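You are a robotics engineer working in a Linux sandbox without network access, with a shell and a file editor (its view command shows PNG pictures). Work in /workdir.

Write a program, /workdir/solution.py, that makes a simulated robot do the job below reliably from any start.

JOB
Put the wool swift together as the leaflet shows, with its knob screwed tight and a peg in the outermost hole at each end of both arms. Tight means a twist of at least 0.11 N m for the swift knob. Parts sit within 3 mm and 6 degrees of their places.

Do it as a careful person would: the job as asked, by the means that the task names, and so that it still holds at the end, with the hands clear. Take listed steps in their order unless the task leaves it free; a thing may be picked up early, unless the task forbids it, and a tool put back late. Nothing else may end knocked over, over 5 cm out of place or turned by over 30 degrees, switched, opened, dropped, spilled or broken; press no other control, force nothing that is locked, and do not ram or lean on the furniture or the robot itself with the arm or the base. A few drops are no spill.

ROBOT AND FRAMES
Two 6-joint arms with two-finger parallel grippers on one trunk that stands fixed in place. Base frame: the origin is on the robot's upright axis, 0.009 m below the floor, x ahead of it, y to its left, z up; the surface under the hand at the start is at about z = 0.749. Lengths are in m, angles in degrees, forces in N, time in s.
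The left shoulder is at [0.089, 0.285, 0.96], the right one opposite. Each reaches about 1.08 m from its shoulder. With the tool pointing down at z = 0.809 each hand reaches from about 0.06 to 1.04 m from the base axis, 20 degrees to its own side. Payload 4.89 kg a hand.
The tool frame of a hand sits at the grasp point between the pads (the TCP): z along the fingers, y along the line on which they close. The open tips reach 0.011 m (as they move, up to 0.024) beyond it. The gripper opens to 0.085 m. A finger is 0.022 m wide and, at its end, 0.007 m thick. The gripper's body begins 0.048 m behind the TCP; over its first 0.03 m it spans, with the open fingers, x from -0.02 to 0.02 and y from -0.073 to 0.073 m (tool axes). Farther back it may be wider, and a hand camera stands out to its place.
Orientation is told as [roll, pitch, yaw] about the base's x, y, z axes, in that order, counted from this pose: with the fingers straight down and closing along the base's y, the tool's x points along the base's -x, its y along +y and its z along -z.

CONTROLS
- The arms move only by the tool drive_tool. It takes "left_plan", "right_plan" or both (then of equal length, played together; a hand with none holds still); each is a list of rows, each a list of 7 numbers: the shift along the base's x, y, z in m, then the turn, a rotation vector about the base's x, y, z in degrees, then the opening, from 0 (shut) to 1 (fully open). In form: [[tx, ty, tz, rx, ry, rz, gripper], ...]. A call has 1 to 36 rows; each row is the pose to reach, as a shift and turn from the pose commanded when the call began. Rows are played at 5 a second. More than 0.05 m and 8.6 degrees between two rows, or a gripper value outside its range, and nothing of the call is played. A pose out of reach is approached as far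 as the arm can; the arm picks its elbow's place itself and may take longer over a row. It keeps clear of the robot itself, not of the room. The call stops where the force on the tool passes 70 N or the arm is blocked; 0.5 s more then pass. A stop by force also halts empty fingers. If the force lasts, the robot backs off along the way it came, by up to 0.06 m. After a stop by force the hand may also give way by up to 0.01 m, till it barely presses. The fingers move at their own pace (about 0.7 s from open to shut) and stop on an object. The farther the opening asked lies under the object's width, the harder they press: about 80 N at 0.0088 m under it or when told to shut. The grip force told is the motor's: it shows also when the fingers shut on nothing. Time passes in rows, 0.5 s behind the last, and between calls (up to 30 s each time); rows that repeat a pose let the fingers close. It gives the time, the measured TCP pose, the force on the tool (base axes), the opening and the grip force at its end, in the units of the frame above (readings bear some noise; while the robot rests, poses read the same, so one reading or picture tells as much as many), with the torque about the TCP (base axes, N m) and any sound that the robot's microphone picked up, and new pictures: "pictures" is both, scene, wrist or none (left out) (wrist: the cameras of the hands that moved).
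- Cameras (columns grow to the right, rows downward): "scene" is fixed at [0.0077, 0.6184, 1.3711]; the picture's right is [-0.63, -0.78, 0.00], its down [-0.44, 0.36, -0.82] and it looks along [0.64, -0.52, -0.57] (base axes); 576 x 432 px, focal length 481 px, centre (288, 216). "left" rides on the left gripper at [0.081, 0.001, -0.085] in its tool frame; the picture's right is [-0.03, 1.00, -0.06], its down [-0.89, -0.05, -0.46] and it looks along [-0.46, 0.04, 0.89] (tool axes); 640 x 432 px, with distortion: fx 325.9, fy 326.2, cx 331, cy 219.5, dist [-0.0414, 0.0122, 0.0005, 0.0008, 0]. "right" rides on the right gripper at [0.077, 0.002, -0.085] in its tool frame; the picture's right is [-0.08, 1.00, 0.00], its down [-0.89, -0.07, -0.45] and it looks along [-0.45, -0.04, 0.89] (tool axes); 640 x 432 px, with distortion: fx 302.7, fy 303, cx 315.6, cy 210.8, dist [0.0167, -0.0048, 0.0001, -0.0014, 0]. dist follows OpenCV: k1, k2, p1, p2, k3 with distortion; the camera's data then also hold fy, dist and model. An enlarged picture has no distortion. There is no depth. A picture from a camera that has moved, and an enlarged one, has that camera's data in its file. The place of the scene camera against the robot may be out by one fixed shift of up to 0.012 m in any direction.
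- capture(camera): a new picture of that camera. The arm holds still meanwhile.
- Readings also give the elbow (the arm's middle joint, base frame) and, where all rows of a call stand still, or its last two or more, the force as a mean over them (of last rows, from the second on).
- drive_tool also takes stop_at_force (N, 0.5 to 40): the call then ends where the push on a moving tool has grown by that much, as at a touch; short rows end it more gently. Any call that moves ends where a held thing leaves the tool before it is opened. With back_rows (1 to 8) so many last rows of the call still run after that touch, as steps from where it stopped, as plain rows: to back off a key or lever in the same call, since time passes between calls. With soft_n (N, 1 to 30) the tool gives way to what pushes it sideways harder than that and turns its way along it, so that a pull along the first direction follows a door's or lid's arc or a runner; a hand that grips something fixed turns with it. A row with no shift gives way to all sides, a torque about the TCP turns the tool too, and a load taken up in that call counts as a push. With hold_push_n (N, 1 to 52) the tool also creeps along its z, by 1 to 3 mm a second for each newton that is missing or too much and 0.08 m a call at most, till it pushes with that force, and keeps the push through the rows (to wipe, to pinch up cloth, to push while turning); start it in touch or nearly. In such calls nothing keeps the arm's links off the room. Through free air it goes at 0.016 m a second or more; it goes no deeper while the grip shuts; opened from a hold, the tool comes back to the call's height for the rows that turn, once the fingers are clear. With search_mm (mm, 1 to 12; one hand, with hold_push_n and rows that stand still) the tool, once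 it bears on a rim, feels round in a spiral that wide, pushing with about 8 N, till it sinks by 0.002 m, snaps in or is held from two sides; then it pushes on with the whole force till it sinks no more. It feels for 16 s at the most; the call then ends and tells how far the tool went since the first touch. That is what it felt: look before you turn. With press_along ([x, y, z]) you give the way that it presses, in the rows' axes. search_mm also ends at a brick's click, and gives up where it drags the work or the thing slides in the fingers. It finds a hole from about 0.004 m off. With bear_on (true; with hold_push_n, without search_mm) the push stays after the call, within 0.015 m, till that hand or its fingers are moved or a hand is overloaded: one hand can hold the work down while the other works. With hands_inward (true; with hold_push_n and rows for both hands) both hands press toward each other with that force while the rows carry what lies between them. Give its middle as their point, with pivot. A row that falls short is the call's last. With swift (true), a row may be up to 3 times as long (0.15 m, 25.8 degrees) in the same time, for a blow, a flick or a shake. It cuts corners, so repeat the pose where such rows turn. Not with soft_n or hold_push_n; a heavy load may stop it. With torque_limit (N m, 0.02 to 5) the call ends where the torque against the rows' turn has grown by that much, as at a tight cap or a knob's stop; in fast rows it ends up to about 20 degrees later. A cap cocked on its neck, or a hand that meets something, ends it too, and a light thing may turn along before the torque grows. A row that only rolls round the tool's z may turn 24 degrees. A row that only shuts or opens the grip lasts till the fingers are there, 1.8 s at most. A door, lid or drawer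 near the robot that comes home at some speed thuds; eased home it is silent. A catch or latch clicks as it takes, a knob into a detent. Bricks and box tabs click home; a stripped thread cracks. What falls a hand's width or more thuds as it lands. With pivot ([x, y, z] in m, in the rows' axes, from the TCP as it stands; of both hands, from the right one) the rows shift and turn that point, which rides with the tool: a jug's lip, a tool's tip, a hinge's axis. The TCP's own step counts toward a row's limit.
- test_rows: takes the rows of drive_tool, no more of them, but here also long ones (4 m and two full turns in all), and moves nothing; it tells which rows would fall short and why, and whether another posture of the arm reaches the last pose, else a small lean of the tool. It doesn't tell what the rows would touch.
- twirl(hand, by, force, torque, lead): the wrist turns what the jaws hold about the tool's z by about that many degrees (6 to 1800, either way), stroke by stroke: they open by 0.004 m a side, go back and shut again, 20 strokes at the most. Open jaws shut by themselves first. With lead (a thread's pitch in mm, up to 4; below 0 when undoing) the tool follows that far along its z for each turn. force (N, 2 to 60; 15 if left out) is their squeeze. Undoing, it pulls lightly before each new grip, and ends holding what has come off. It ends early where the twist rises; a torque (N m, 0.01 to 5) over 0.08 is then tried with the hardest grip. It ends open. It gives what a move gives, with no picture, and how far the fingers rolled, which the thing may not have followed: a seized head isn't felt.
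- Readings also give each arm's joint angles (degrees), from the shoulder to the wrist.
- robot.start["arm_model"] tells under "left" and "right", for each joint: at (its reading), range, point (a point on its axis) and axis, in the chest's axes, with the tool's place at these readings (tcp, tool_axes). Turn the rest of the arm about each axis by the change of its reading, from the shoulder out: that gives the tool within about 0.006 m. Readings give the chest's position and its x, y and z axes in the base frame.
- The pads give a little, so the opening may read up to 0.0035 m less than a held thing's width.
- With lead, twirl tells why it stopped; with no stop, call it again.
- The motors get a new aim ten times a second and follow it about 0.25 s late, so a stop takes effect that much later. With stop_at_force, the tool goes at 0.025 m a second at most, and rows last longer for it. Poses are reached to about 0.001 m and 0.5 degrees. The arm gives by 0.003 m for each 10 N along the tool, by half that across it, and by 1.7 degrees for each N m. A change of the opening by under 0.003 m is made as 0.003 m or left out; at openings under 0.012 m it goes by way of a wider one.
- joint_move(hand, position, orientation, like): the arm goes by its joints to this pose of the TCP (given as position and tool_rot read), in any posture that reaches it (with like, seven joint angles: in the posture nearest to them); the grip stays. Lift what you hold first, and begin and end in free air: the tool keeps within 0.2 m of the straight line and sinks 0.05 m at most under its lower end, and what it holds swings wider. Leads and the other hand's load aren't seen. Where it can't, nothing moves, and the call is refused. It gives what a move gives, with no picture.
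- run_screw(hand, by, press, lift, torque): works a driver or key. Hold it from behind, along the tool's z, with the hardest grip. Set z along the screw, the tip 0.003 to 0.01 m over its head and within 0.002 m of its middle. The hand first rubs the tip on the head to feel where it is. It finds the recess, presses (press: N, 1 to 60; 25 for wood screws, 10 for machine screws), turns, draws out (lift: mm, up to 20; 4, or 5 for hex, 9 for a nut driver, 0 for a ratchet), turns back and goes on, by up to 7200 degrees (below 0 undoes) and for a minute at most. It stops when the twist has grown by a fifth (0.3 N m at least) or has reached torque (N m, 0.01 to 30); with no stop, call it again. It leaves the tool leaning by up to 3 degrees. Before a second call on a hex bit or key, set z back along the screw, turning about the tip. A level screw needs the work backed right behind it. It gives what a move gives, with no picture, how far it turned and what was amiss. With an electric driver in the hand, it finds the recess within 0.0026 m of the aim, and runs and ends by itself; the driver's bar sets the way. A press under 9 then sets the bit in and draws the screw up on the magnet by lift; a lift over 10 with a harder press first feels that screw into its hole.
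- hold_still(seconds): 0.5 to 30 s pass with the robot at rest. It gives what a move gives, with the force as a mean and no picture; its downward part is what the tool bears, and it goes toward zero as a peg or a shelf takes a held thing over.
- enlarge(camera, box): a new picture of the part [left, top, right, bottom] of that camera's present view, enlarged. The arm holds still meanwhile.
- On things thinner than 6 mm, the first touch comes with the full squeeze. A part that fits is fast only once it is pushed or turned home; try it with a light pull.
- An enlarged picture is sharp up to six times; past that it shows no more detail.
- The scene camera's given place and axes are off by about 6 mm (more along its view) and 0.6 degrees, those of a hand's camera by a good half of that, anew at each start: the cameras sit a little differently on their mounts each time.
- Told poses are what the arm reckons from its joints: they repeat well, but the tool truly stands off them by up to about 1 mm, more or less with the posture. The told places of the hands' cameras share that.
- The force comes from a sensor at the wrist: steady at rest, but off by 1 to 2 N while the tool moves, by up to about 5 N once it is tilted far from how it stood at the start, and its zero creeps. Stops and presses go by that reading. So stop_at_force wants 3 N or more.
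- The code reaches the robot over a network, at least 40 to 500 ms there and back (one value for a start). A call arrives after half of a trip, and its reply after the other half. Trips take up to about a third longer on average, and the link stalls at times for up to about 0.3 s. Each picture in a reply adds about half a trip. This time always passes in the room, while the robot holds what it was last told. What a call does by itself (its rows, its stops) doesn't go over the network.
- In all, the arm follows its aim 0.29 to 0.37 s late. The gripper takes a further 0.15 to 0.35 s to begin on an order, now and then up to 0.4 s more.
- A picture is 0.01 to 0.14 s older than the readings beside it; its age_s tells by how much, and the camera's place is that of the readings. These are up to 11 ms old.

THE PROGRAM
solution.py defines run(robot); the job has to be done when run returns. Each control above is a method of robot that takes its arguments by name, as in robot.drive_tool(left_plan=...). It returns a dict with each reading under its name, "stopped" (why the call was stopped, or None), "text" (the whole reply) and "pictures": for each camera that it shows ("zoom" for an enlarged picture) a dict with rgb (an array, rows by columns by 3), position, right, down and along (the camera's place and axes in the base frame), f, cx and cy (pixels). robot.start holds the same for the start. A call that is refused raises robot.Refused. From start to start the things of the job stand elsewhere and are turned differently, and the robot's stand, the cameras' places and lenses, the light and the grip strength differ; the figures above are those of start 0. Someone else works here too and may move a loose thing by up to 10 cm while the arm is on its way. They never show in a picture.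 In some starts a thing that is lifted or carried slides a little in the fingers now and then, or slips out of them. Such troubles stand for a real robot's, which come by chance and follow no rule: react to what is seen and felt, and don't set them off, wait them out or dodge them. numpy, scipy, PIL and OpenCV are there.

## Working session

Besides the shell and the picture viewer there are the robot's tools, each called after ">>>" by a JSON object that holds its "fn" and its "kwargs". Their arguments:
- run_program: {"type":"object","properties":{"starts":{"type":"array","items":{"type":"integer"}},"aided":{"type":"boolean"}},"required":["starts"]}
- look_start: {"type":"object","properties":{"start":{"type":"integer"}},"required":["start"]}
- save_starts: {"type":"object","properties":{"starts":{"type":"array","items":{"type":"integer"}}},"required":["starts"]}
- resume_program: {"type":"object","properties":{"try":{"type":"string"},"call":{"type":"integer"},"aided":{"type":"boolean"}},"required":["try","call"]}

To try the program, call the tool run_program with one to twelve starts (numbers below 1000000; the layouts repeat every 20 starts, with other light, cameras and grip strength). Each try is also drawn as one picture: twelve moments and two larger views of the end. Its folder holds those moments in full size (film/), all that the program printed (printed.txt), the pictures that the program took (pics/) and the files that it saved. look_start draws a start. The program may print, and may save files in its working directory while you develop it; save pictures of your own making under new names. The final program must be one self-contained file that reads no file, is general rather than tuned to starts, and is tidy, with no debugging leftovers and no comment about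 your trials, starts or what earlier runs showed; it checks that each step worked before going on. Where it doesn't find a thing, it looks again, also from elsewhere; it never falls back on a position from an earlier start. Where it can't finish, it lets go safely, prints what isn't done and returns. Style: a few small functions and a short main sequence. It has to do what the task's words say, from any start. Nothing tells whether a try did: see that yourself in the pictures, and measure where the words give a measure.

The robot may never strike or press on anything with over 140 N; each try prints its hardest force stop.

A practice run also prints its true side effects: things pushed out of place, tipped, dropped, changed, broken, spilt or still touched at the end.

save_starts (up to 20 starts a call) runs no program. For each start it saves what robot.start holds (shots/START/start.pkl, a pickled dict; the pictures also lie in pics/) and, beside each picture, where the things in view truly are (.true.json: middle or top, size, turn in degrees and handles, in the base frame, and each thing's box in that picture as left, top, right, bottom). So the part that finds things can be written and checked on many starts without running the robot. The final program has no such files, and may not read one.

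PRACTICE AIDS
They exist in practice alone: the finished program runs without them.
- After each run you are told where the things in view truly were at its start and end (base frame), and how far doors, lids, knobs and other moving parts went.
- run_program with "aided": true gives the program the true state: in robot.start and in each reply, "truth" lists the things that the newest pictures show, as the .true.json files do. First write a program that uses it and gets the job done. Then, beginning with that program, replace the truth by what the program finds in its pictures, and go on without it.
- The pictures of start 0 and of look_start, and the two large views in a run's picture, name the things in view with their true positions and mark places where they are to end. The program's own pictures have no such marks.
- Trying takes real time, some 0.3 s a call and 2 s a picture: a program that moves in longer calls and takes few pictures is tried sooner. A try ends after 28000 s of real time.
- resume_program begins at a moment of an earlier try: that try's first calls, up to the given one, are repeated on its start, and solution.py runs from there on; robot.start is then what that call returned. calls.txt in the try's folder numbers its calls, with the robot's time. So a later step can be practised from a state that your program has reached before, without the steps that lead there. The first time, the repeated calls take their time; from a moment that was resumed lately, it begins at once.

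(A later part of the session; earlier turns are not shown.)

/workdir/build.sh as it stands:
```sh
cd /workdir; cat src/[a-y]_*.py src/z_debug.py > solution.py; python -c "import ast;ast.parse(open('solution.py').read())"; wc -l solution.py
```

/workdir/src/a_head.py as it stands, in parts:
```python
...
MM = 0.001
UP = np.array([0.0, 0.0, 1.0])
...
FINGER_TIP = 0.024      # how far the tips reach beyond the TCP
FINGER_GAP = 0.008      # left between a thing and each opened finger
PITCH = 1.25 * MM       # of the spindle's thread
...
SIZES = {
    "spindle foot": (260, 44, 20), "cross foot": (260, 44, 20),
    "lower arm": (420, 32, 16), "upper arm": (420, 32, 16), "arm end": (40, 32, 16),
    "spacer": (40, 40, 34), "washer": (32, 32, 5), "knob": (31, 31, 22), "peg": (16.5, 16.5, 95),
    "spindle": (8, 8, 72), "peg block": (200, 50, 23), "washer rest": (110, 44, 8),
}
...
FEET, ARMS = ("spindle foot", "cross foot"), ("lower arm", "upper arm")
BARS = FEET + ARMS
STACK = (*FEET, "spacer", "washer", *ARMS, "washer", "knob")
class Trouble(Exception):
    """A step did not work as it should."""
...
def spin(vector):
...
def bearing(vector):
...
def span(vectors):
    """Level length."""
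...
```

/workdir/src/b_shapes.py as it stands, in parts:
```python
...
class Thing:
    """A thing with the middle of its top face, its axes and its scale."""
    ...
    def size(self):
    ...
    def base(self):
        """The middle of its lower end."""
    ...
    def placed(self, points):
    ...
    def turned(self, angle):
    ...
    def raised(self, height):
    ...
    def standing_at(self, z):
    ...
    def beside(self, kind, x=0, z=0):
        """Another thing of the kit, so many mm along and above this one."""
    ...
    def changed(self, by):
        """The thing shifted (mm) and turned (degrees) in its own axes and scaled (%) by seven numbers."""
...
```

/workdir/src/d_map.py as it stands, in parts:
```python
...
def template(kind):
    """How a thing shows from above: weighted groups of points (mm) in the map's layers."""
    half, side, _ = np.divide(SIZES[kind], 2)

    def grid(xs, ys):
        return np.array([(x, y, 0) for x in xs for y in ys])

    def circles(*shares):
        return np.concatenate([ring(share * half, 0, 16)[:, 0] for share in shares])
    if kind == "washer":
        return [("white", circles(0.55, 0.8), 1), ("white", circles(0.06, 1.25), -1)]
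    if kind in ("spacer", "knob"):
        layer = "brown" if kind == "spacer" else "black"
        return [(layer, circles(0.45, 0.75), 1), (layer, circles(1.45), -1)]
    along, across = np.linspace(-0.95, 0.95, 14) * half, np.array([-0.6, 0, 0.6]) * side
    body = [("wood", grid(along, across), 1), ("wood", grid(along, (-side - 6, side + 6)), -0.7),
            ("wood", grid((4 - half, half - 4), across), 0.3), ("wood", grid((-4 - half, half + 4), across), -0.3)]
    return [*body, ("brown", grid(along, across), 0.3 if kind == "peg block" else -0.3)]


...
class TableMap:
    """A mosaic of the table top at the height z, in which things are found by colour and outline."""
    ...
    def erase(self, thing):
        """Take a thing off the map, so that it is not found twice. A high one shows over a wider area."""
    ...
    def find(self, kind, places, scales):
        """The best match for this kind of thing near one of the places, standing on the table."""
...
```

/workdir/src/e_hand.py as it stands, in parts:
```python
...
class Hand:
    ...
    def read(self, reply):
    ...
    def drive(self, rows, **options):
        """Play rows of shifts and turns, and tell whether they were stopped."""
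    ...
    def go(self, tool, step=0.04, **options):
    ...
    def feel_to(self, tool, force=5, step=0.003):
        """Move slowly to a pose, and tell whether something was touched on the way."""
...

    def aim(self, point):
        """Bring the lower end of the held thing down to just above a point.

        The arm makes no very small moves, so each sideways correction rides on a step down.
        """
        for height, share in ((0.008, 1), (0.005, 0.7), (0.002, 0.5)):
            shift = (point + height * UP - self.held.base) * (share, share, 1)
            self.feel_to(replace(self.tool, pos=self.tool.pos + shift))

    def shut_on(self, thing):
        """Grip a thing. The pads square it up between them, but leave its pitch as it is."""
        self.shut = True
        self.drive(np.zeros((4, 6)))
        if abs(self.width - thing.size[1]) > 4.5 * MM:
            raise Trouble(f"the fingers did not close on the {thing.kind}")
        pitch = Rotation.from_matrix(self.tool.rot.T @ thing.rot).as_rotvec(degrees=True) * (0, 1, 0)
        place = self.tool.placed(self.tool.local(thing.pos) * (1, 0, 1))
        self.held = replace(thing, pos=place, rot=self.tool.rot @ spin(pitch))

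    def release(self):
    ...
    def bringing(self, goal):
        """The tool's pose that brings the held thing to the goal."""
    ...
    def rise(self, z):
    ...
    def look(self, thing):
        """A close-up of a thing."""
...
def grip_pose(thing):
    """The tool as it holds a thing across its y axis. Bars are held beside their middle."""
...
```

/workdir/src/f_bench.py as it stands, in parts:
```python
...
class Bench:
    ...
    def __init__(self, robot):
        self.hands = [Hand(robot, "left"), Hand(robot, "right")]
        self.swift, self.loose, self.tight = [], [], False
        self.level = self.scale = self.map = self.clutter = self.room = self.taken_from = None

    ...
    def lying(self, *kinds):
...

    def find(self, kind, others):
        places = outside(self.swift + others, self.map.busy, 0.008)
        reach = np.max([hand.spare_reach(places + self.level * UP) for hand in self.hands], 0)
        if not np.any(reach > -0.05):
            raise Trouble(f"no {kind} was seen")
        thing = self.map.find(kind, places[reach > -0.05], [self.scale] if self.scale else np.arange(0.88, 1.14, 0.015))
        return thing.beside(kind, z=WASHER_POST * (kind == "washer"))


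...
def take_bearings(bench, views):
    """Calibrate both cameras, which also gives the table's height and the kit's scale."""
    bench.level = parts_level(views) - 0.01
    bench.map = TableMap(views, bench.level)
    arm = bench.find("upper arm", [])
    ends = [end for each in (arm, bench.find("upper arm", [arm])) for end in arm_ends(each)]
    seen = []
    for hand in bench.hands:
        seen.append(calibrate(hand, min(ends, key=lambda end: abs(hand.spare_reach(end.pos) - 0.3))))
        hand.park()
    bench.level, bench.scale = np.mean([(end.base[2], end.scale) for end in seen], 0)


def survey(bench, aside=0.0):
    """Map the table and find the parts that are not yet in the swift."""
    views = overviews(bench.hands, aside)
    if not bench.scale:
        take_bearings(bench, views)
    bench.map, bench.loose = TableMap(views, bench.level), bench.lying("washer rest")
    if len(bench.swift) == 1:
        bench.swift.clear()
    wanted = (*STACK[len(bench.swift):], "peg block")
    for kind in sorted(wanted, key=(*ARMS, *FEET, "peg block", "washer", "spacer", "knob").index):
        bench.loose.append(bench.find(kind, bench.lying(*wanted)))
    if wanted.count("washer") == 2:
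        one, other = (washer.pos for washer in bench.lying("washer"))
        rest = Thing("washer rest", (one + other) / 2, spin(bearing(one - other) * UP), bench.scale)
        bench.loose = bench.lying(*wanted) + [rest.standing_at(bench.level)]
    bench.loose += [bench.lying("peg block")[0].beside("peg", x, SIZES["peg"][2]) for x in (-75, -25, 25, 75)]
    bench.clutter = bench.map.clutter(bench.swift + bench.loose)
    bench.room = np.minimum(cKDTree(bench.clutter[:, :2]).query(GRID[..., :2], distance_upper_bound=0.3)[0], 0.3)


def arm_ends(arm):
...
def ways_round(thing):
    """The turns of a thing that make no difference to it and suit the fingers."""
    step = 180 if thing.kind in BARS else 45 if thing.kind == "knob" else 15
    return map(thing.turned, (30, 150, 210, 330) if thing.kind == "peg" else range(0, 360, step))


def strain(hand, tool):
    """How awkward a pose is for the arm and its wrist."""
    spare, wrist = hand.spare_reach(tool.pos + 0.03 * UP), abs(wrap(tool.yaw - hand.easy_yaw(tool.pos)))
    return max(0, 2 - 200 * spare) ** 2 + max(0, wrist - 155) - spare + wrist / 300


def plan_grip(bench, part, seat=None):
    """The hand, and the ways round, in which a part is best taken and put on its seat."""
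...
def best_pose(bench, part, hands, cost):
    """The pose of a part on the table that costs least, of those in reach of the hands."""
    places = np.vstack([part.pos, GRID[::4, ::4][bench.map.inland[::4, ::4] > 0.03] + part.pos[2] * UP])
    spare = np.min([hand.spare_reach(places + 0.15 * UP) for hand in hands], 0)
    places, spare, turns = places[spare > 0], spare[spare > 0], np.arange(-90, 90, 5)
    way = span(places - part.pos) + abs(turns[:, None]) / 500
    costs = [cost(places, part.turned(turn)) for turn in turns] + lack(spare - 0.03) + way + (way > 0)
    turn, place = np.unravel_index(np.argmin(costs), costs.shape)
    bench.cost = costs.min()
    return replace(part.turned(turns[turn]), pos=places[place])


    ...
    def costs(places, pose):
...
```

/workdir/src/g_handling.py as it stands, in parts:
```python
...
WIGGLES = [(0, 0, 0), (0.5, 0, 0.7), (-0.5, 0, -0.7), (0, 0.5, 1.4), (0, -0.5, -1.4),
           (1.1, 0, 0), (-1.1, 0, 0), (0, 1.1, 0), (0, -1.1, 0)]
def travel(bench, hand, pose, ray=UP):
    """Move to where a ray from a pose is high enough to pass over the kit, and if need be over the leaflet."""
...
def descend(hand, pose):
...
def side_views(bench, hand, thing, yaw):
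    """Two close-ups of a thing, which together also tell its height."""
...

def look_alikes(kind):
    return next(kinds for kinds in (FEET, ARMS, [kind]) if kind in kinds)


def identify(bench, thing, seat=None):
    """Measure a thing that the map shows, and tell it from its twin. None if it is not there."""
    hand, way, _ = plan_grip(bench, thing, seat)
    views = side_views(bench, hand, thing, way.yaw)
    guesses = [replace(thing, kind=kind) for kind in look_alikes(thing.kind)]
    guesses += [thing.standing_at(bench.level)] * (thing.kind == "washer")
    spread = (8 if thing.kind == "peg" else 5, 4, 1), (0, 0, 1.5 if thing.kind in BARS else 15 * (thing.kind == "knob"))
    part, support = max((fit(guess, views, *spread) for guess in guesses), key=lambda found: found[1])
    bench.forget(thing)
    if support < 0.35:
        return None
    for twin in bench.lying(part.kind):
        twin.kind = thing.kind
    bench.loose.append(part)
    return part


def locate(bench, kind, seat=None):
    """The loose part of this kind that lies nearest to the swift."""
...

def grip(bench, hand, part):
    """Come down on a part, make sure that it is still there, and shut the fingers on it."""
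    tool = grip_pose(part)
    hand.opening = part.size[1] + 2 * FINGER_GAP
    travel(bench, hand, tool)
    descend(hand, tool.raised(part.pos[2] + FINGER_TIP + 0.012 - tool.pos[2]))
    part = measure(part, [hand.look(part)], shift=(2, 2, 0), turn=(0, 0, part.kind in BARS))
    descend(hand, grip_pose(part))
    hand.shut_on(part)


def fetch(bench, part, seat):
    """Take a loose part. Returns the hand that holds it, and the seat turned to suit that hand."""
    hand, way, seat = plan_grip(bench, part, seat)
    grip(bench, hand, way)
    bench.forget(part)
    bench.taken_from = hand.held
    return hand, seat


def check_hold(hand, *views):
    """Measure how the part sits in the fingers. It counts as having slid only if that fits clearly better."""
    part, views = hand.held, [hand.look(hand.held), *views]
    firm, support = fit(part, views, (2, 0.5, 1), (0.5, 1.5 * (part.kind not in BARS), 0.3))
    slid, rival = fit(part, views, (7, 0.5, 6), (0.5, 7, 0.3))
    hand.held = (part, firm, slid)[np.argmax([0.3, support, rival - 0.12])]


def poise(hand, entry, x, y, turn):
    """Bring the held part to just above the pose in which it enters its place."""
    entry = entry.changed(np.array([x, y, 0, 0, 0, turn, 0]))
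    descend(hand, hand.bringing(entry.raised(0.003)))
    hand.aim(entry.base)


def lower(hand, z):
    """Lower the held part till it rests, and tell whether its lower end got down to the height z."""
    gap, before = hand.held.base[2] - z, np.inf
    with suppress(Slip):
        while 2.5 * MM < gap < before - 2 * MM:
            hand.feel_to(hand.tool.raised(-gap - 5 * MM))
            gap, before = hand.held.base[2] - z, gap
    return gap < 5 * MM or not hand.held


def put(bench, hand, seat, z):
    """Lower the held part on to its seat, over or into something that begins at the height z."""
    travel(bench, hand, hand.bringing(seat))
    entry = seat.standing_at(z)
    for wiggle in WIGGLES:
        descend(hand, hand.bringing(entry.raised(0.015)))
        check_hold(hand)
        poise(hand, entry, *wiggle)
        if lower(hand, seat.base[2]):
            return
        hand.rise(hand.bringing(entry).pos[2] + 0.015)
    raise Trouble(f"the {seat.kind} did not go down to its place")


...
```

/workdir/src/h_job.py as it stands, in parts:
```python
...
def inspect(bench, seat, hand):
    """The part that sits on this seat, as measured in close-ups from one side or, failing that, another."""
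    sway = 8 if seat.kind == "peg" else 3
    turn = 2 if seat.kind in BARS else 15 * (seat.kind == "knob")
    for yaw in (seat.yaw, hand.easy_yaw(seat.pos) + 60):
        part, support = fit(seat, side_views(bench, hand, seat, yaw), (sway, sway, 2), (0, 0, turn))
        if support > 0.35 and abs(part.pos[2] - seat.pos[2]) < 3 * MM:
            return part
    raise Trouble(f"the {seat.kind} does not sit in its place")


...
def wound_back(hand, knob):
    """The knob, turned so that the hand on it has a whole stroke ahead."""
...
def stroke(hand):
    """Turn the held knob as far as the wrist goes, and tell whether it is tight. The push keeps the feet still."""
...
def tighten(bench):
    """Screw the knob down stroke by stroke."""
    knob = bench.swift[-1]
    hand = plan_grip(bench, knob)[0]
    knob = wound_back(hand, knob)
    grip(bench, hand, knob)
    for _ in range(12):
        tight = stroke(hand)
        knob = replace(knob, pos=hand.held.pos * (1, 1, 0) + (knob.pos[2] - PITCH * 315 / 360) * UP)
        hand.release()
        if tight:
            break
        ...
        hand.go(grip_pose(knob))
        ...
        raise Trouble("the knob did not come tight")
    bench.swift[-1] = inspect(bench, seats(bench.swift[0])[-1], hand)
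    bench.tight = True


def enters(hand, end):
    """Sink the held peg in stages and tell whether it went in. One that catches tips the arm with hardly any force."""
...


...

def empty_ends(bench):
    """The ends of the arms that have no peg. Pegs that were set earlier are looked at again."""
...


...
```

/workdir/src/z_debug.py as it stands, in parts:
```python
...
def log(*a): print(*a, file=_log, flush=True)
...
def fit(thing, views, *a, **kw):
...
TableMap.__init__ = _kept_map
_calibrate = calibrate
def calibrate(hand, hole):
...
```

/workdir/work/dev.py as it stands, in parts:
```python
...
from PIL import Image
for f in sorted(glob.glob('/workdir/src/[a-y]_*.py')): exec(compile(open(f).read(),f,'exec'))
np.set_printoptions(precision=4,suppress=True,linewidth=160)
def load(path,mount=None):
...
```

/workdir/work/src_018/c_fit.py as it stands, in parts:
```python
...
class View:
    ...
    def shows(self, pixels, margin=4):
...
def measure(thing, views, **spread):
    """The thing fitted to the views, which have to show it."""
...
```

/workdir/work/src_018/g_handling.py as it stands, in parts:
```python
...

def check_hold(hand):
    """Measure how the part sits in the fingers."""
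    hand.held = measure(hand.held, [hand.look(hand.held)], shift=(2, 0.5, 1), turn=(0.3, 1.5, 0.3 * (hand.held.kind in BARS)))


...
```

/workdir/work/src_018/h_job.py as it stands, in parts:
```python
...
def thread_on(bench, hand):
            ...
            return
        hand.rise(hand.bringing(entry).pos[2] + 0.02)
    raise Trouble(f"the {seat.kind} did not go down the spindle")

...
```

View /workdir/work/o.png

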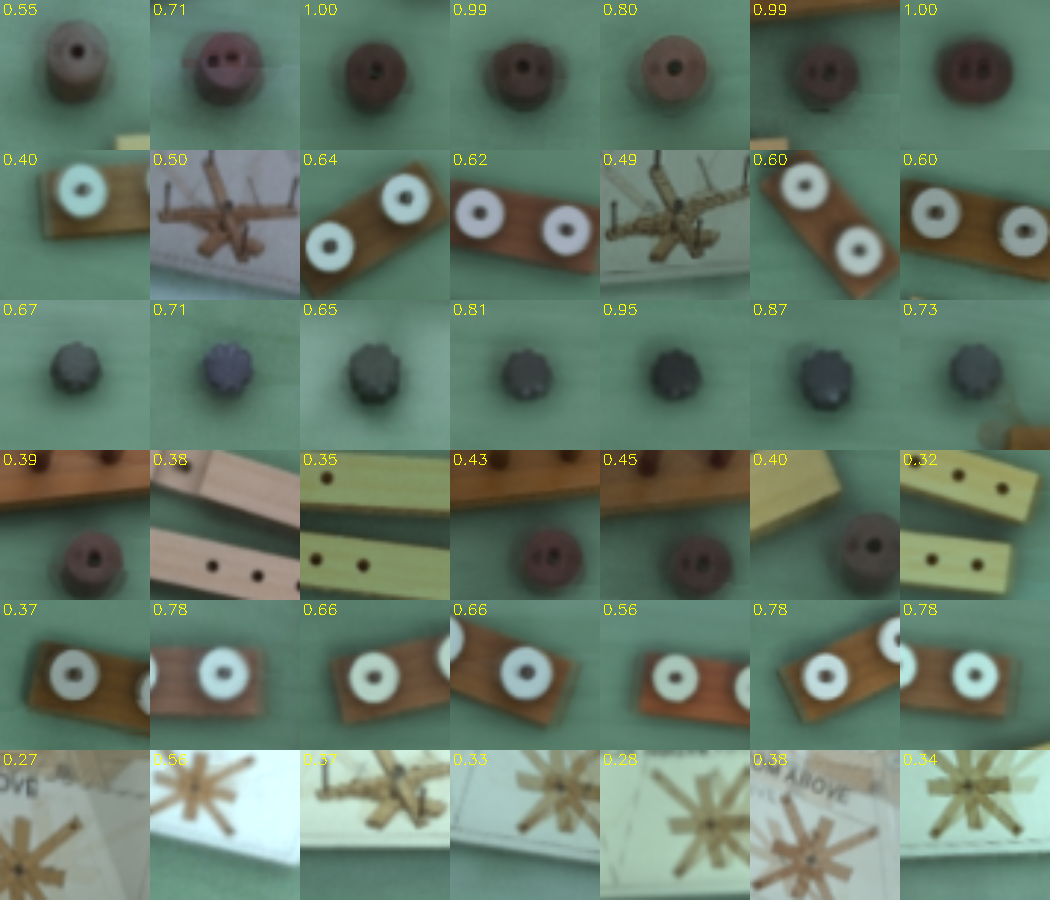

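```bash
cd /workdir && python - <<'E'
def sub(p,*pairs):
    p='/workdir/src/'+p; s=open(p).read()
    for a,b in pairs:
        if isinstance(a,tuple):
            i=s.index(a[0]); j=s.index(a[1],i) if a[1] else len(s); s=s[:i]+b+s[j:]
        else:
            assert s.count(a)==1,(p,a,s.count(a)); s=s.replace(a,b)
    open(p,'w').write(s)
import inspect
open('/workdir/work/ed.py','w').write('''def sub(p,*pairs):
    p='/workdir/src/'+p; s=open(p).read()
    for a,b in pairs:
        if isinstance(a,tuple):
            i=s.index(a[0]); j=s.index(a[1],i) if a[1] else len(s); s=s[:i]+b+s[j:]
        else:
            assert s.count(a)==1,(p,a,s.count(a)); s=s.replace(a,b)
    open(p,'w').write(s)
''')
sub('d_map.py',('circles(0.06, 1.25), -1)','circles(0.06, 1.2, 1.25, 1.3), -1)'))
sub('e_hand.py',(("    def aim(self, point):","    def shut_on"),'''    def aim(self, target):
        """Shift the held thing till its lower end is over the point that target() gives.

        The arm leaves out very small moves, so each correction goes by way of a step aside.
        """
        for share in [1] + [0.5] * 11:
            miss = (target() - self.held.base) * (1, 1, 0)
            if span(miss @ self.tool.rot / (0.35, 0.2, 1)) < MM:
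                return
            self.drive([(*(share * miss + (aside, 0, 0)), 0, 0, 0) for aside in (0.006, 0.006, 0, 0)])

'''))
sub('f_bench.py',
("self.swift, self.loose, self.tight = [], [], False","self.swift, self.loose, self.mistaken, self.tight = [], [], [], False"),
(("    def find(self, kind, others):","        reach ="),'''    def find(self, kind):
        places = self.map.busy
'''),
('''    arm = bench.find("upper arm", [])
    ends = [end for each in (arm, bench.find("upper arm", [arm])) for end in arm_ends(each)]
''','''    ends = [end for kind in ARMS for end in arm_ends(bench.find(kind))]
'''),
(("    wanted = (*STACK[len(bench.swift):]","    bench.clutter ="),'''    for thing in bench.swift + bench.mistaken:
        bench.map.erase(thing)
    bench.mistaken.clear()
    find_parts(bench)
'''),
("def survey(bench, aside=0.0):",'''def find_parts(bench):
    """Find the parts that are not yet in the swift, and what they stand on. The plainest come first."""
    order = (*ARMS, *FEET, "peg block", "washer", "spacer", "knob")
    for kind in sorted((*STACK[len(bench.swift):], "peg block"), key=order.index):
        bench.loose.append(bench.find(kind))
        if len(bench.lying("washer")) == 2 and not bench.lying("washer rest"):
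            one, other = (washer.pos for washer in bench.lying("washer"))
            rest = Thing("washer rest", (one + other) / 2, spin(bearing(one - other) * UP), bench.scale)
            bench.loose.append(rest.standing_at(bench.level))
            bench.map.erase(rest)
    block = bench.lying("peg block")[0]
    bench.loose += [block.beside("peg", x, SIZES["peg"][2]).turned(30) for x in (-75, -25, 25, 75)]


def survey(bench, aside):'''),
('''"""Map the table and find the parts that are not yet in the swift."""''','''"""Map the table anew. The pictures are taken so far aside from their usual places."""'''),
(("    step = 180 if thing.kind in BARS","\n\ndef strain"),'''    step = 180 if thing.kind in (*BARS, "peg") else 45 if thing.kind == "knob" else 15
    return map(thing.turned, range(0, 360, step))
'''),
("    bench.cost = costs.min()\n",'''    if costs.min() > 300:
        raise Trouble(f"there is no room for the {part.kind}")
'''))
sub('g_handling.py',
("def look_alikes(kind):",'''def yaw_doubt(thing):
    """How far a thing may be turned from where it is expected, as far as that shows."""
    return 1.5 if thing.kind in BARS else 15 * (thing.kind == "knob")


def look_alikes(kind):'''),
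('''(0, 0, 1.5 if thing.kind in BARS else 15 * (thing.kind == "knob"))''','(0, 0, yaw_doubt(thing))'),
("    if support < 0.35:\n        return None","    if support < 0.35:\n        bench.mistaken += [thing] * (thing.kind in STACK)\n        return None"),
(("def grip(bench, hand, part):","def fetch"),'''def reach_round(bench, hand, part):
    """Bring the open fingers round a part, making sure that it is still there. Returns it as last seen."""
    tool = grip_pose(part)
    hand.opening = part.size[1] + 2 * FINGER_GAP
    travel(bench, hand, tool)
    descend(hand, tool.raised(part.pos[2] + FINGER_TIP + 0.012 - tool.pos[2]))
    part = measure(part, [hand.look(part)], shift=(2, 2, 0), turn=(0, 0, yaw_doubt(part)))
    descend(hand, grip_pose(part))
    return part


'''),
("    grip(bench, hand, way)\n","    hand.shut_on(reach_round(bench, hand, way))\n"),
("def check_hold(hand, *views):","def check_hold(hand):"),("[hand.look(hand.held), *views]","[hand.look(hand.held)]"),
(("def poise(hand","def lower"),'''def poise(hand, entry):
    """Bring the held part, however it sits in the fingers, to a little above the pose in which it enters its place."""
    descend(hand, hand.bringing(entry.raised(0.02)))
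    check_hold(hand)
    descend(hand, hand.bringing(entry.raised(0.012)))


'''),
(("    entry = seat.standing_at(z)\n","        if lower("),'''    for x, y, turn in WIGGLES:
        entry = seat.standing_at(z).changed(np.array([x, y, 0, 0, 0, turn, 0]))
        poise(hand, entry)
        hand.aim(lambda: entry.base)
'''),
("hand.rise(hand.bringing(entry).pos[2] + 0.015)","hand.rise(hand.bringing(entry).pos[2] + 0.02)"))
sub('h_job.py',
('''    turn = 2 if seat.kind in BARS else 15 * (seat.kind == "knob")
''',''),("(0, 0, turn))","(0, 0, yaw_doubt(seat)))"),
(("    knob = bench.swift[-1]\n","    bench.swift[-1] = inspect"),'''    hand, knob, _ = plan_grip(bench, bench.swift[-1])
    knob = wound_back(hand, reach_round(bench, hand, knob))
    for _ in range(12):
        hand.go(grip_pose(knob))
        hand.shut_on(knob)
        tight = stroke(hand)
        knob = replace(knob, pos=hand.held.pos * (1, 1, 0) + (knob.pos[2] - PITCH * 315 / 360) * UP)
        hand.release()
        if tight:
            break
    else:
        raise Trouble("the knob did not come tight")
'''),
(("def enters(hand, end):","def empty_ends"),'''def sight(hand, end):
    """Measure the held peg's tip and the arm's end under it in one picture."""
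    view = hand.look(end.raised(0.02))
    hand.held = measure(hand.held, [view], shift=(0.5, 0.5, 0))
    return measure(end, [view], shift=(1.5, 3, 0))


def enters(hand, end):
    """Sink the held peg's tip and tell whether it is in the hole. On the rim it tips the arm with hardly any force."""
    hand.feel_to(hand.tool.raised(end.pos[2] - 3.5 * MM - hand.held.base[2]), step=0.0015)
    return fit(end, [hand.look(end.raised(0.02))], (0.3, 0.3, 3))[0].pos[2] > end.pos[2] - 1.5 * MM


def set_peg(bench, end):
    """Stand a peg in the outermost hole at this end of an arm. The camera is surest of the way along the arm."""
    seat = end.beside("peg", z=SIZES["peg"][2]).turned(90)
    hand, seat = fetch(bench, locate(bench, "peg", seat), seat)
    end = measure(end, side_views(bench, hand, end, seat.yaw), shift=(4, 15, 2), turn=(0, 0, 5))
    seat.pos = end.pos + seat.size[2] * UP
    travel(bench, hand, hand.bringing(seat))
    bench.swift.append(seat)
    for across in (0, 0, 0.5, -0.5, 1, -1):
        poise(hand, seat.standing_at(end.pos[2]))
        end = sight(hand, end)
        hand.aim(lambda: sight(hand, end).placed(np.array([0, across * MM, 0])))
        if enters(hand, end):
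            hand.feel_to(hand.tool.raised(seat.pos[2] + MM - hand.held.pos[2]), step=0.0015)
            hand.release()
            return
        hand.go(hand.tool.raised(0.02), 0.002)
    raise Trouble("a peg did not go into its hole")


'''))
sub('z_debug.py',("_calibrate = calibrate",'''_find = TableMap.find
def _logged_find(self, kind, *a):
    t = _find(self, kind, *a); log("  MAP", kind, t.pos, "yaw %.0f score %.2f" % (t.yaw, self.score)); return t
TableMap.find = _logged_find
_calibrate = calibrate'''))
E
sh build.sh; python work/names.py; sed -n '/    def find(self, kind):/,/^def overviews/p' src/f_bench.py
```

```text
1241 solution.py
undefined set()
unused set() {'_', '_eye'}
long [1185, 1186, 1194, 1229, 1239, 1241]
    def find(self, kind):
        places = self.map.busy
        reach = np.max([hand.spare_reach(places + self.level * UP) for hand in self.hands], 0)
        if not np.any(reach > -0.05):
            raise Trouble(f"no {kind} was seen")
        thing = self.map.find(kind, places[reach > -0.05], [self.scale] if self.scale else np.arange(0.88, 1.14, 0.015))
        return thing.beside(kind, z=WASHER_POST * (kind == "washer"))


def overviews(hands, aside):
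```

>>> {"fn": "run_program", "kwargs": {"starts": [5024,5099,5017,5050,5036,5067,5008,5074,5090,5058,5068,46], "aided": true}}

```text
start 5024: the program ran to its end; ended at 1841 s after 931 calls; force stops 0; side effects: none; picture: runs/033_start5024/film.png
truly, at the start (base frame, m): 
truly, at the end (base frame, m): swift spindle foot middle [0.548, 0.0, 0.782], turned -41.0 degrees; swift cross foot middle [0.548, 0.0, 0.745], turned 50.0 degrees; swift spacer middle [0.548, 0.0, 0.772], turned -74.0 degrees; swift arm middle [0.548, 0.0, 0.803], turned -174.0 degrees; swift arm middle [0.548, 0.0, 0.804], turned 96.0 degrees; swift washer middle [0.548, 0.0, 0.814], turned 68.0 degrees; swift peg middle [0.567, -0.195, 0.84], turned 82.0 degrees; swift peg middle [0.684, -0.194, 0.798], turned 7.0 degrees; swift peg middle [0.741, 0.019, 0.851], turned 111.0 degrees; swift peg middle [0.354, -0.019, 0.851], turned -129.0 degrees; swift knob middle [0.548, 0.0, 0.829], turned -32.0 degrees; swift peg block middle [0.669, -0.213, 0.746], turned -127.0 degrees; washer rest middle [0.797, 0.355, 0.745], turned -77.0 degrees
Trouble: the arm end was not seen where it should be.
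Trouble: the arm end was not seen where it should be.
Trouble: the arm end was not seen where it should be.
Trouble: the arm end was not seen where it should be.
Trouble: the arm end was not seen where it should be.
Trouble: the arm end was not seen where it should be.
Not done: set peg 3, set peg 4
calls 931 real 1669 s cpu 64

start 5099: the program ran to its end; ended at 1152 s after 568 calls; force stops 0; side effects: none; picture: runs/033_start5099/film.png
truly, at the start (base frame, m): 
truly, at the end (base frame, m): swift spindle foot middle [0.589, -0.191, 0.785], turned 40.0 degrees; swift cross foot middle [0.589, -0.191, 0.751], turned 130.0 degrees; swift spacer middle [0.589, -0.191, 0.777], turned 65.0 degrees; swift arm middle [0.589, -0.191, 0.805], turned -95.0 degrees; swift arm middle [0.588, -0.191, 0.805], turned 175.0 degrees; swift washer middle [0.589, -0.191, 0.815], turned -150.0 degrees; swift peg middle [0.606, -0.011, 0.85], turned 101.0 degrees; swift peg middle [0.572, -0.372, 0.85], turned -155.0 degrees; swift peg middle [0.769, -0.208, 0.85], turned -10.0 degrees; swift peg middle [0.408, -0.174, 0.85], turned 71.0 degrees; swift knob middle [0.589, -0.191, 0.829], turned 22.0 degrees; washer rest middle [0.755, 0.248, 0.751], turned -65.0 degrees
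245 sound thud
Trouble: the upper arm slipped out of the fingers.
calls 568 real 1328 s cpu 42

start 5017: the program ran to its end; ended at 1370 s after 546 calls; force stops 0; side effects: none; picture: runs/033_start5017/film.png
truly, at the start (base frame, m): 
truly, at the end (base frame, m): swift spindle foot middle [0.66, -0.184, 0.788], turned 129.0 degrees; swift cross foot middle [0.66, -0.184, 0.75], turned 40.0 degrees; swift spacer middle [0.66, -0.183, 0.779], turned -52.0 degrees; swift arm middle [0.661, -0.184, 0.81], turned 175.0 degrees; swift arm middle [0.66, -0.184, 0.81], turned 85.0 degrees; swift washer middle [0.66, -0.184, 0.821], turned 52.0 degrees; swift washer middle [0.66, -0.184, 0.799], turned -128.0 degrees; swift peg middle [0.679, 0.015, 0.86], turned -158.0 degrees; swift peg middle [0.641, -0.383, 0.86], turned 0.0 degrees; swift peg middle [0.461, -0.165, 0.86], turned 8.0 degrees; swift peg middle [0.86, -0.203, 0.86], turned -167.0 degrees; swift knob middle [0.66, -0.184, 0.837], turned 126.0 degrees; washer rest middle [0.701, 0.589, 0.751], turned -81.0 degrees
calls 546 real 1410 s cpu 39

start 5050: the program ran to its end; ended at 1288 s after 576 calls; force stops 0; side effects: none; picture: runs/033_start5050/film.png
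truly, at the start (base frame, m): 
truly, at the end (base frame, m): swift spindle foot middle [0.668, -0.135, 0.779], turned 130.0 degrees; swift cross foot middle [0.668, -0.135, 0.742], turned -139.0 degrees; swift spacer middle [0.669, -0.136, 0.77], turned -100.0 degrees; swift arm middle [0.668, -0.136, 0.801], turned 177.0 degrees; swift arm middle [0.668, -0.136, 0.801], turned -94.0 degrees; swift washer middle [0.668, -0.135, 0.812], turned 52.0 degrees; swift washer middle [0.668, -0.135, 0.79], turned 53.0 degrees; swift peg middle [0.865, -0.147, 0.85], turned 12.0 degrees; swift peg middle [0.681, 0.061, 0.85], turned -44.0 degrees; swift peg middle [0.656, -0.333, 0.85], turned 3.0 degrees; swift knob middle [0.668, -0.135, 0.827], turned -114.0 degrees; swift peg block middle [0.744, -0.401, 0.743], turned -91.0 degrees; wool swift leaflet middle [1.037, -0.17, 0.86], turned -108.0 degrees
calls 576 real 1312 s cpu 39

start 5036: the program ran to its end; ended at 1748 s after 924 calls; force stops 0; side effects: none; picture: runs/033_start5036/film.png
truly, at the start (base frame, m): 
truly, at the end (base frame, m): swift spindle foot middle [0.639, -0.079, 0.794], turned 58.0 degrees; swift cross foot middle [0.639, -0.08, 0.758], turned -32.0 degrees; swift spacer middle [0.639, -0.08, 0.785], turned 129.0 degrees; swift arm middle [0.64, -0.079, 0.815], turned 118.0 degrees; swift arm middle [0.64, -0.079, 0.815], turned -152.0 degrees; swift washer middle [0.639, -0.079, 0.826], turned 87.0 degrees; swift peg middle [0.647, -0.297, 0.756], turned 103.0 degrees; swift peg middle [0.563, 0.026, 0.765], turned -159.0 degrees; swift peg middle [0.792, 0.116, 0.76], turned -153.0 degrees; swift peg middle [0.718, -0.541, 0.811], turned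 47.0 degrees; swift knob middle [0.639, -0.079, 0.841], turned 137.0 degrees; swift peg block middle [0.727, -0.467, 0.76], turned -97.0 degrees; washer rest middle [0.758, 0.153, 0.759], turned -123.0 degrees; wool swift leaflet middle [0.986, -0.249, 0.872], turned -98.0 degrees
Trouble: the cross foot was not seen where it should be.
609 sound thud
Trouble: the arm end was not seen where it should be.
Trouble: the arm end was not seen where it should be.
Trouble: the arm end was not seen where it should be.
Trouble: the arm end was not seen where it should be.
Trouble: the arm end was not seen where it should be.
Not done: set peg 1, set peg 2, set peg 3, set peg 4
calls 924 real 1628 s cpu 73

start 5067: the program ran to its end; ended at 1162 s after 656 calls; force stops 0; side effects: none; picture: runs/033_start5067/film.png
truly, at the start (base frame, m): 
truly, at the end (base frame, m): swift spindle foot middle [0.674, -0.119, 0.789], turned 161.0 degrees; swift cross foot middle [0.674, -0.119, 0.752], turned -108.0 degrees; swift spacer middle [0.675, -0.119, 0.78], turned -25.0 degrees; swift arm middle [0.674, -0.119, 0.81], turned -153.0 degrees; swift arm middle [0.675, -0.12, 0.81], turned -63.0 degrees; swift washer middle [0.675, -0.119, 0.82], turned 94.0 degrees; swift washer middle [0.675, -0.119, 0.799], turned -18.0 degrees; swift peg middle [0.846, -0.033, 0.858], turned 38.0 degrees; swift peg middle [0.503, -0.205, 0.858], turned 102.0 degrees; swift peg middle [0.761, -0.291, 0.858], turned -139.0 degrees; swift peg middle [0.589, 0.052, 0.858], turned 108.0 degrees; swift knob middle [0.674, -0.119, 0.836], turned 139.0 degrees; washer rest middle [0.78, 0.394, 0.753], turned -58.0 degrees
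Trouble: the spacer slipped out of the fingers.
Trouble: the right hand met something on its way down.
calls 656 real 1258 s cpu 54

start 5008: the program ran to its end; ended at 1270 s after 637 calls; force stops 0; side effects: none; picture: runs/033_start5008/film.png
truly, at the start (base frame, m): 
truly, at the end (base frame, m): swift spindle foot middle [0.62, -0.095, 0.783], turned -41.0 degrees; swift cross foot middle [0.62, -0.095, 0.749], turned 50.0 degrees; swift spacer middle [0.62, -0.095, 0.775], turned 77.0 degrees; swift arm middle [0.62, -0.095, 0.803], turned 5.0 degrees; swift arm middle [0.62, -0.095, 0.803], turned 95.0 degrees; swift washer middle [0.62, -0.095, 0.813], turned -113.0 degrees; swift washer middle [0.62, -0.095, 0.793], turned 8.0 degrees; swift peg middle [0.801, -0.078, 0.849], turned 14.0 degrees; swift peg middle [0.439, -0.111, 0.849], turned -59.0 degrees; swift peg middle [0.637, -0.276, 0.848], turned 71.0 degrees; swift peg middle [0.603, 0.086, 0.848], turned -99.0 degrees; swift knob middle [0.62, -0.095, 0.828], turned -107.0 degrees; washer rest middle [0.699, 0.369, 0.749], turned -140.0 degrees; swift peg block middle [0.8, -0.213, 0.75], turned -84.0 degrees
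Trouble: the cross foot was not seen where it should be.
calls 637 real 1331 s cpu 48

start 5074: the program ran to its end; ended at 1367 s after 586 calls; force stops 0; side effects: none; picture: runs/033_start5074/film.png
truly, at the start (base frame, m): 
truly, at the end (base frame, m): swift spindle foot middle [0.634, -0.006, 0.775], turned 98.0 degrees; swift cross foot middle [0.634, -0.006, 0.741], turned 9.0 degrees; swift spacer middle [0.634, -0.006, 0.766], turned -103.0 degrees; swift arm middle [0.634, -0.005, 0.795], turned -36.0 degrees; swift arm middle [0.634, -0.005, 0.794], turned -127.0 degrees; swift washer middle [0.634, -0.006, 0.804], turned 87.0 degrees; swift washer middle [0.634, -0.006, 0.785], turned -162.0 degrees; swift peg middle [0.779, -0.113, 0.84], turned -143.0 degrees; swift peg middle [0.49, 0.102, 0.84], turned -83.0 degrees; swift peg middle [0.527, -0.15, 0.839], turned -158.0 degrees; swift peg middle [0.742, 0.139, 0.839], turned -81.0 degrees; swift knob middle [0.634, -0.006, 0.819], turned 80.0 degrees; washer rest middle [0.696, 0.393, 0.741], turned -51.0 degrees; swift peg block middle [0.753, -0.239, 0.742], turned -80.0 degrees
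calls 586 real 1492 s cpu 44

start 5090: the program ran to its end; ended at 1416 s after 602 calls; force stops 0; side effects: none; picture: runs/033_start5090/film.png
truly, at the start (base frame, m): 
truly, at the end (base frame, m): swift spindle foot middle [0.659, -0.144, 0.779], turned 127.0 degrees; swift cross foot middle [0.659, -0.144, 0.742], turned -143.0 degrees; swift spacer middle [0.659, -0.144, 0.77], turned -100.0 degrees; swift arm middle [0.659, -0.144, 0.801], turned 172.0 degrees; swift arm middle [0.658, -0.144, 0.801], turned -98.0 degrees; swift washer middle [0.659, -0.144, 0.812], turned 55.0 degrees; swift washer middle [0.659, -0.144, 0.79], turned 62.0 degrees; swift peg middle [0.854, -0.171, 0.85], turned 6.0 degrees; swift peg middle [0.463, -0.116, 0.85], turned -37.0 degrees; swift peg middle [0.686, 0.052, 0.85], turned -48.0 degrees; swift peg middle [0.632, -0.339, 0.85], turned -2.0 degrees; swift knob middle [0.659, -0.144, 0.827], turned -113.0 degrees; swift peg block middle [0.744, -0.401, 0.743], turned -91.0 degrees; washer rest middle [0.912, 0.274, 0.742], turned -85.0 degrees
Trouble: the arm end was not seen where it should be.
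Trouble: the arm end was not seen where it should be.
calls 602 real 1340 s cpu 51

start 5058: the program ran to its end; ended at 885 s after 462 calls; force stops 0; side effects: none; picture: runs/033_start5058/film.png
truly, at the start (base frame, m): 
truly, at the end (base frame, m): 
Trouble: the knob was not seen where it should be.
Trouble: the knob is no longer where it was.
Trouble: the knob is no longer where it was.
Trouble: the knob is no longer where it was.
Trouble: the knob is no longer where it was.
Trouble: the knob is no longer where it was.
Not done: fit the upper arm, fit the washer, fit the knob, tighten the knob, set peg 1, set peg 2, set peg 3, set peg 4
calls 462 real 676 s cpu 42

start 5068: the program ran to its end; ended at 1216 s after 627 calls; force stops 0; side effects: none; picture: runs/033_start5068/film.png
truly, at the start (base frame, m): 
truly, at the end (base frame, m): swift spindle foot middle [0.639, -0.055, 0.783], turned -61.0 degrees; swift cross foot middle [0.639, -0.055, 0.749], turned -150.0 degrees; swift spacer middle [0.639, -0.055, 0.775], turned 63.0 degrees; swift arm middle [0.639, -0.055, 0.803], turned -14.0 degrees; swift arm middle [0.639, -0.055, 0.803], turned 76.0 degrees; swift washer middle [0.639, -0.055, 0.813], turned -131.0 degrees; swift washer middle [0.638, -0.055, 0.793], turned 101.0 degrees; swift peg middle [0.815, -0.1, 0.849], turned 1.0 degrees; swift peg middle [0.463, -0.011, 0.849], turned -73.0 degrees; swift peg middle [0.594, -0.231, 0.848], turned 56.0 degrees; swift peg middle [0.684, 0.121, 0.848], turned -112.0 degrees; swift knob middle [0.639, -0.055, 0.828], turned -109.0 degrees; washer rest middle [0.699, 0.369, 0.749], turned -140.0 degrees
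Trouble: the cross foot was not seen where it should be.
calls 627 real 1324 s cpu 47

start 46: the program ran to its end; ended at 1669 s after 870 calls; force stops 0; side effects: sw peg2 on the floor; picture: runs/033_start46/film.png
truly, at the start (base frame, m): 
truly, at the end (base frame, m): swift spindle foot middle [0.634, -0.014, 0.79], turned -132.0 degrees; swift cross foot middle [0.634, -0.014, 0.753], turned 138.0 degrees; swift spacer middle [0.635, -0.014, 0.781], turned 67.0 degrees; swift arm middle [0.634, -0.014, 0.811], turned 95.0 degrees; swift arm middle [0.634, -0.014, 0.811], turned -174.0 degrees; swift washer middle [0.635, -0.014, 0.821], turned 63.0 degrees; swift peg middle [0.65, -0.207, 0.859], turned -47.0 degrees; swift peg middle [0.619, 0.178, 0.859], turned -140.0 degrees; swift peg middle [0.472, -0.438, 0.011], turned 21.0 degrees; swift peg middle [0.827, 0.005, 0.859], turned -151.0 degrees; swift knob middle [0.634, -0.014, 0.837], turned 49.0 degrees; washer rest middle [0.851, 0.446, 0.754], turned -77.0 degrees
Trouble: the arm end was not seen where it should be.
521 sound thud
Trouble: no peg was seen.
Trouble: no peg was seen.
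Trouble: no peg was seen.
Trouble: no peg was seen.
Trouble: no peg was seen.
Not done: set peg 4
calls 870 real 1701 s cpu 61
```

```bash
cd /workdir; cat > work/pegs3.py <<'E'
exec(open('/workdir/work/dev.py').read())
for run in sorted(sum((glob.glob('/workdir/runs/%s*'%a) for a in sys.argv[1:]),[])):
    r=pickle.load(open(run+'/rec.pkl','rb')); line=''; n=0
    for i,(g,vs,kw,t,q,who) in enumerate(r['fits']):
        if g[0]=='arm end' and kw['shift'][1]>10: print(line); line='%s #%d side q%.2f'%(run[-4:],i,q); n=0
        if g[0]=='peg' and kw['shift'][0]==0.5: peg=Thing(*t); qp=q
        if g[0]=='arm end' and kw['shift'][0]==1.5:
            e=Thing(*t); qe=q; n+=1
            if q<0.3: line+=' SIGHT#%d q%.2f'%(i,q)
        if who=='enters':
            d=(peg.base-e.pos)@e.rot*1000; dz=(t[1][2]-g[1][2])*1000
            line+=' | n%d q%.2f/%.2f arm(%5.2f %5.2f) -> %4.1f q%.2f%s'%(n,qp,qe,*d[:2],dz,q,'*#%d'%i if dz<-1.5 else ''); n=0
    print(line,end='')
E
python work/pegs3.py 033
```

```text
rt46 #90 side q0.94 | n5 q1.00/0.85 arm(-0.18 -0.03) ->  0.7 q0.69
rt46 #106 side q0.90 | n5 q0.98/0.88 arm(-0.18  0.02) -> -0.0 q0.67
rt46 #122 side q0.95 SIGHT#126 q0.23
rt46 #138 side q0.61 | n6 q1.00/0.91 arm(-0.11 -0.15) -> -0.9 q0.70
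5008 #102 side q0.86 | n5 q1.00/0.83 arm(-0.02  0.21) ->  1.3 q0.72
5008 #118 side q0.39 | n5 q0.99/0.81 arm( 0.02 -0.05) ->  0.1 q0.67
5008 #134 side q1.00 | n4 q0.98/0.84 arm( 0.01  0.28) ->  0.4 q0.71
5008 #148 side q1.00 | n5 q0.96/0.84 arm(-0.14 -0.12) -> -0.0 q0.68
5017 #86 side q1.00 | n7 q1.00/0.82 arm(-0.10  0.23) ->  0.2 q0.62
5017 #106 side q0.47 | n4 q1.00/0.83 arm( 0.17 -0.10) ->  0.5 q0.69
5017 #120 side q0.98 | n2 q1.00/0.83 arm( 0.12 -0.10) -> -0.3 q0.67
5017 #130 side q0.98 | n3 q0.99/0.80 arm(-0.08  0.00) ->  0.4 q0.65
5024 #90 side q0.96 | n4 q1.00/0.77 arm( 0.09  0.03) -> -0.9 q0.66
5024 #104 side q0.91 | n4 q0.96/0.79 arm( 0.06 -0.02) -> -1.3 q0.64
5024 #118 side q0.98 | n5 q1.00/0.80 arm( 0.04  0.14) -> -0.1 q0.65
5024 #134 side q0.26
5024 #146 side q0.16
5024 #156 side q0.23
5024 #166 side q0.21
5024 #176 side q0.17
5024 #186 side q0.16
5036 #106 side q1.00 | n4 q1.00/0.84 arm( 0.14 -0.19) -> -0.1 q0.69
5036 #120 side q1.00 | n4 q1.00/0.88 arm( 0.00  0.19) -> -0.1 q0.65
5036 #134 side q1.00 | n6 q0.99/0.84 arm( 0.08  0.14) ->  1.1 q0.70
5036 #152 side q0.77 | n4 q0.99/0.82 arm( 0.08  0.16) -> -2.8 q0.56*#163 SIGHT#167 q0.29
5036 #183 side q0.18
5036 #191 side q0.16
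5036 #199 side q0.22
5036 #207 side q0.16
5050 #86 side q0.96 | n6 q1.00/0.84 arm(-0.17  0.13) -> -0.1 q0.67
5050 #104 side q0.89 | n6 q1.00/0.79 arm(-0.12  0.14) -> -0.7 q0.62
5050 #122 side q0.93 | n2 q0.99/0.79 arm( 0.08 -0.09) -> -0.8 q0.59
5050 #132 side q0.90 | n11 q1.00/0.78 arm(-0.14  0.24) -> -0.1 q0.59
5067 #107 side q1.00 | n5 q1.00/0.89 arm(-0.06  0.22) -> -0.3 q0.70
5067 #123 side q0.95 | n4 q1.00/0.84 arm(-0.09 -0.13) -> -0.4 q0.69
5067 #137 side q0.91 | n10 q1.00/0.83 arm( 0.01  0.16) ->  0.4 q0.72
5067 #163 side q1.00 | n5 q1.00/0.84 arm( 0.02 -0.30) -> -0.0 q0.67
5068 #102 side q0.76 | n5 q1.00/0.79 arm(-0.11  0.24) ->  1.0 q0.68
5068 #118 side q0.79 | n6 q1.00/0.84 arm(-0.05  0.14) -> -1.1 q0.60
5068 #136 side q0.94 | n2 q0.98/0.83 arm( 0.15 -0.04) -> -0.3 q0.66
5068 #146 side q0.89 | n3 q1.00/0.83 arm( 0.12  0.00) -> -0.2 q0.66
5074 #79 side q0.91 | n7 q0.98/0.82 arm(-0.09 -0.03) -> -0.7 q0.64
5074 #99 side q0.95 | n13 q0.97/0.83 arm( 0.17  0.31) ->  0.2 q0.66
5074 #131 side q0.97 | n7 q0.92/0.83 arm(-0.11 -0.02) -> -1.9 q0.73*#148 | n4 q0.96/0.83 arm(-0.08  0.24) -> -3.9 q0.65*#159 | n10 q0.93/0.82 arm(-0.05  0.28) ->  0.0 q0.66
5074 #185 side q1.00 | n5 q0.98/0.83 arm( 0.08  0.16) -> -0.9 q0.62
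5090 #88 side q0.97 | n3 q1.00/0.85 arm(-0.19  0.07) ->  0.2 q0.69
5090 #100 side q0.97 | n6 q1.00/0.80 arm( 0.08 -0.18) ->  0.2 q0.69
5090 #118 side q1.00 | n2 q0.98/0.82 arm( 0.10  0.11) -> -0.6 q0.62
5090 #128 side q0.98 | n4 q1.00/0.84 arm( 0.01  0.12) -> -0.7 q0.61
5099 #89 side q0.98 | n6 q1.00/0.83 arm( 0.15 -0.19) -> -0.2 q0.66
5099 #107 side q0.67 | n3 q1.00/0.81 arm(-0.11 -0.26) -> -0.1 q0.60
5099 #119 side q1.00 | n5 q0.97/0.80 arm(-0.10  0.04) -> -0.2 q0.59
5099 #135 side q0.97 | n2 q1.00/0.82 arm(-0.01 -0.23) ->  0.4 q0.71
```

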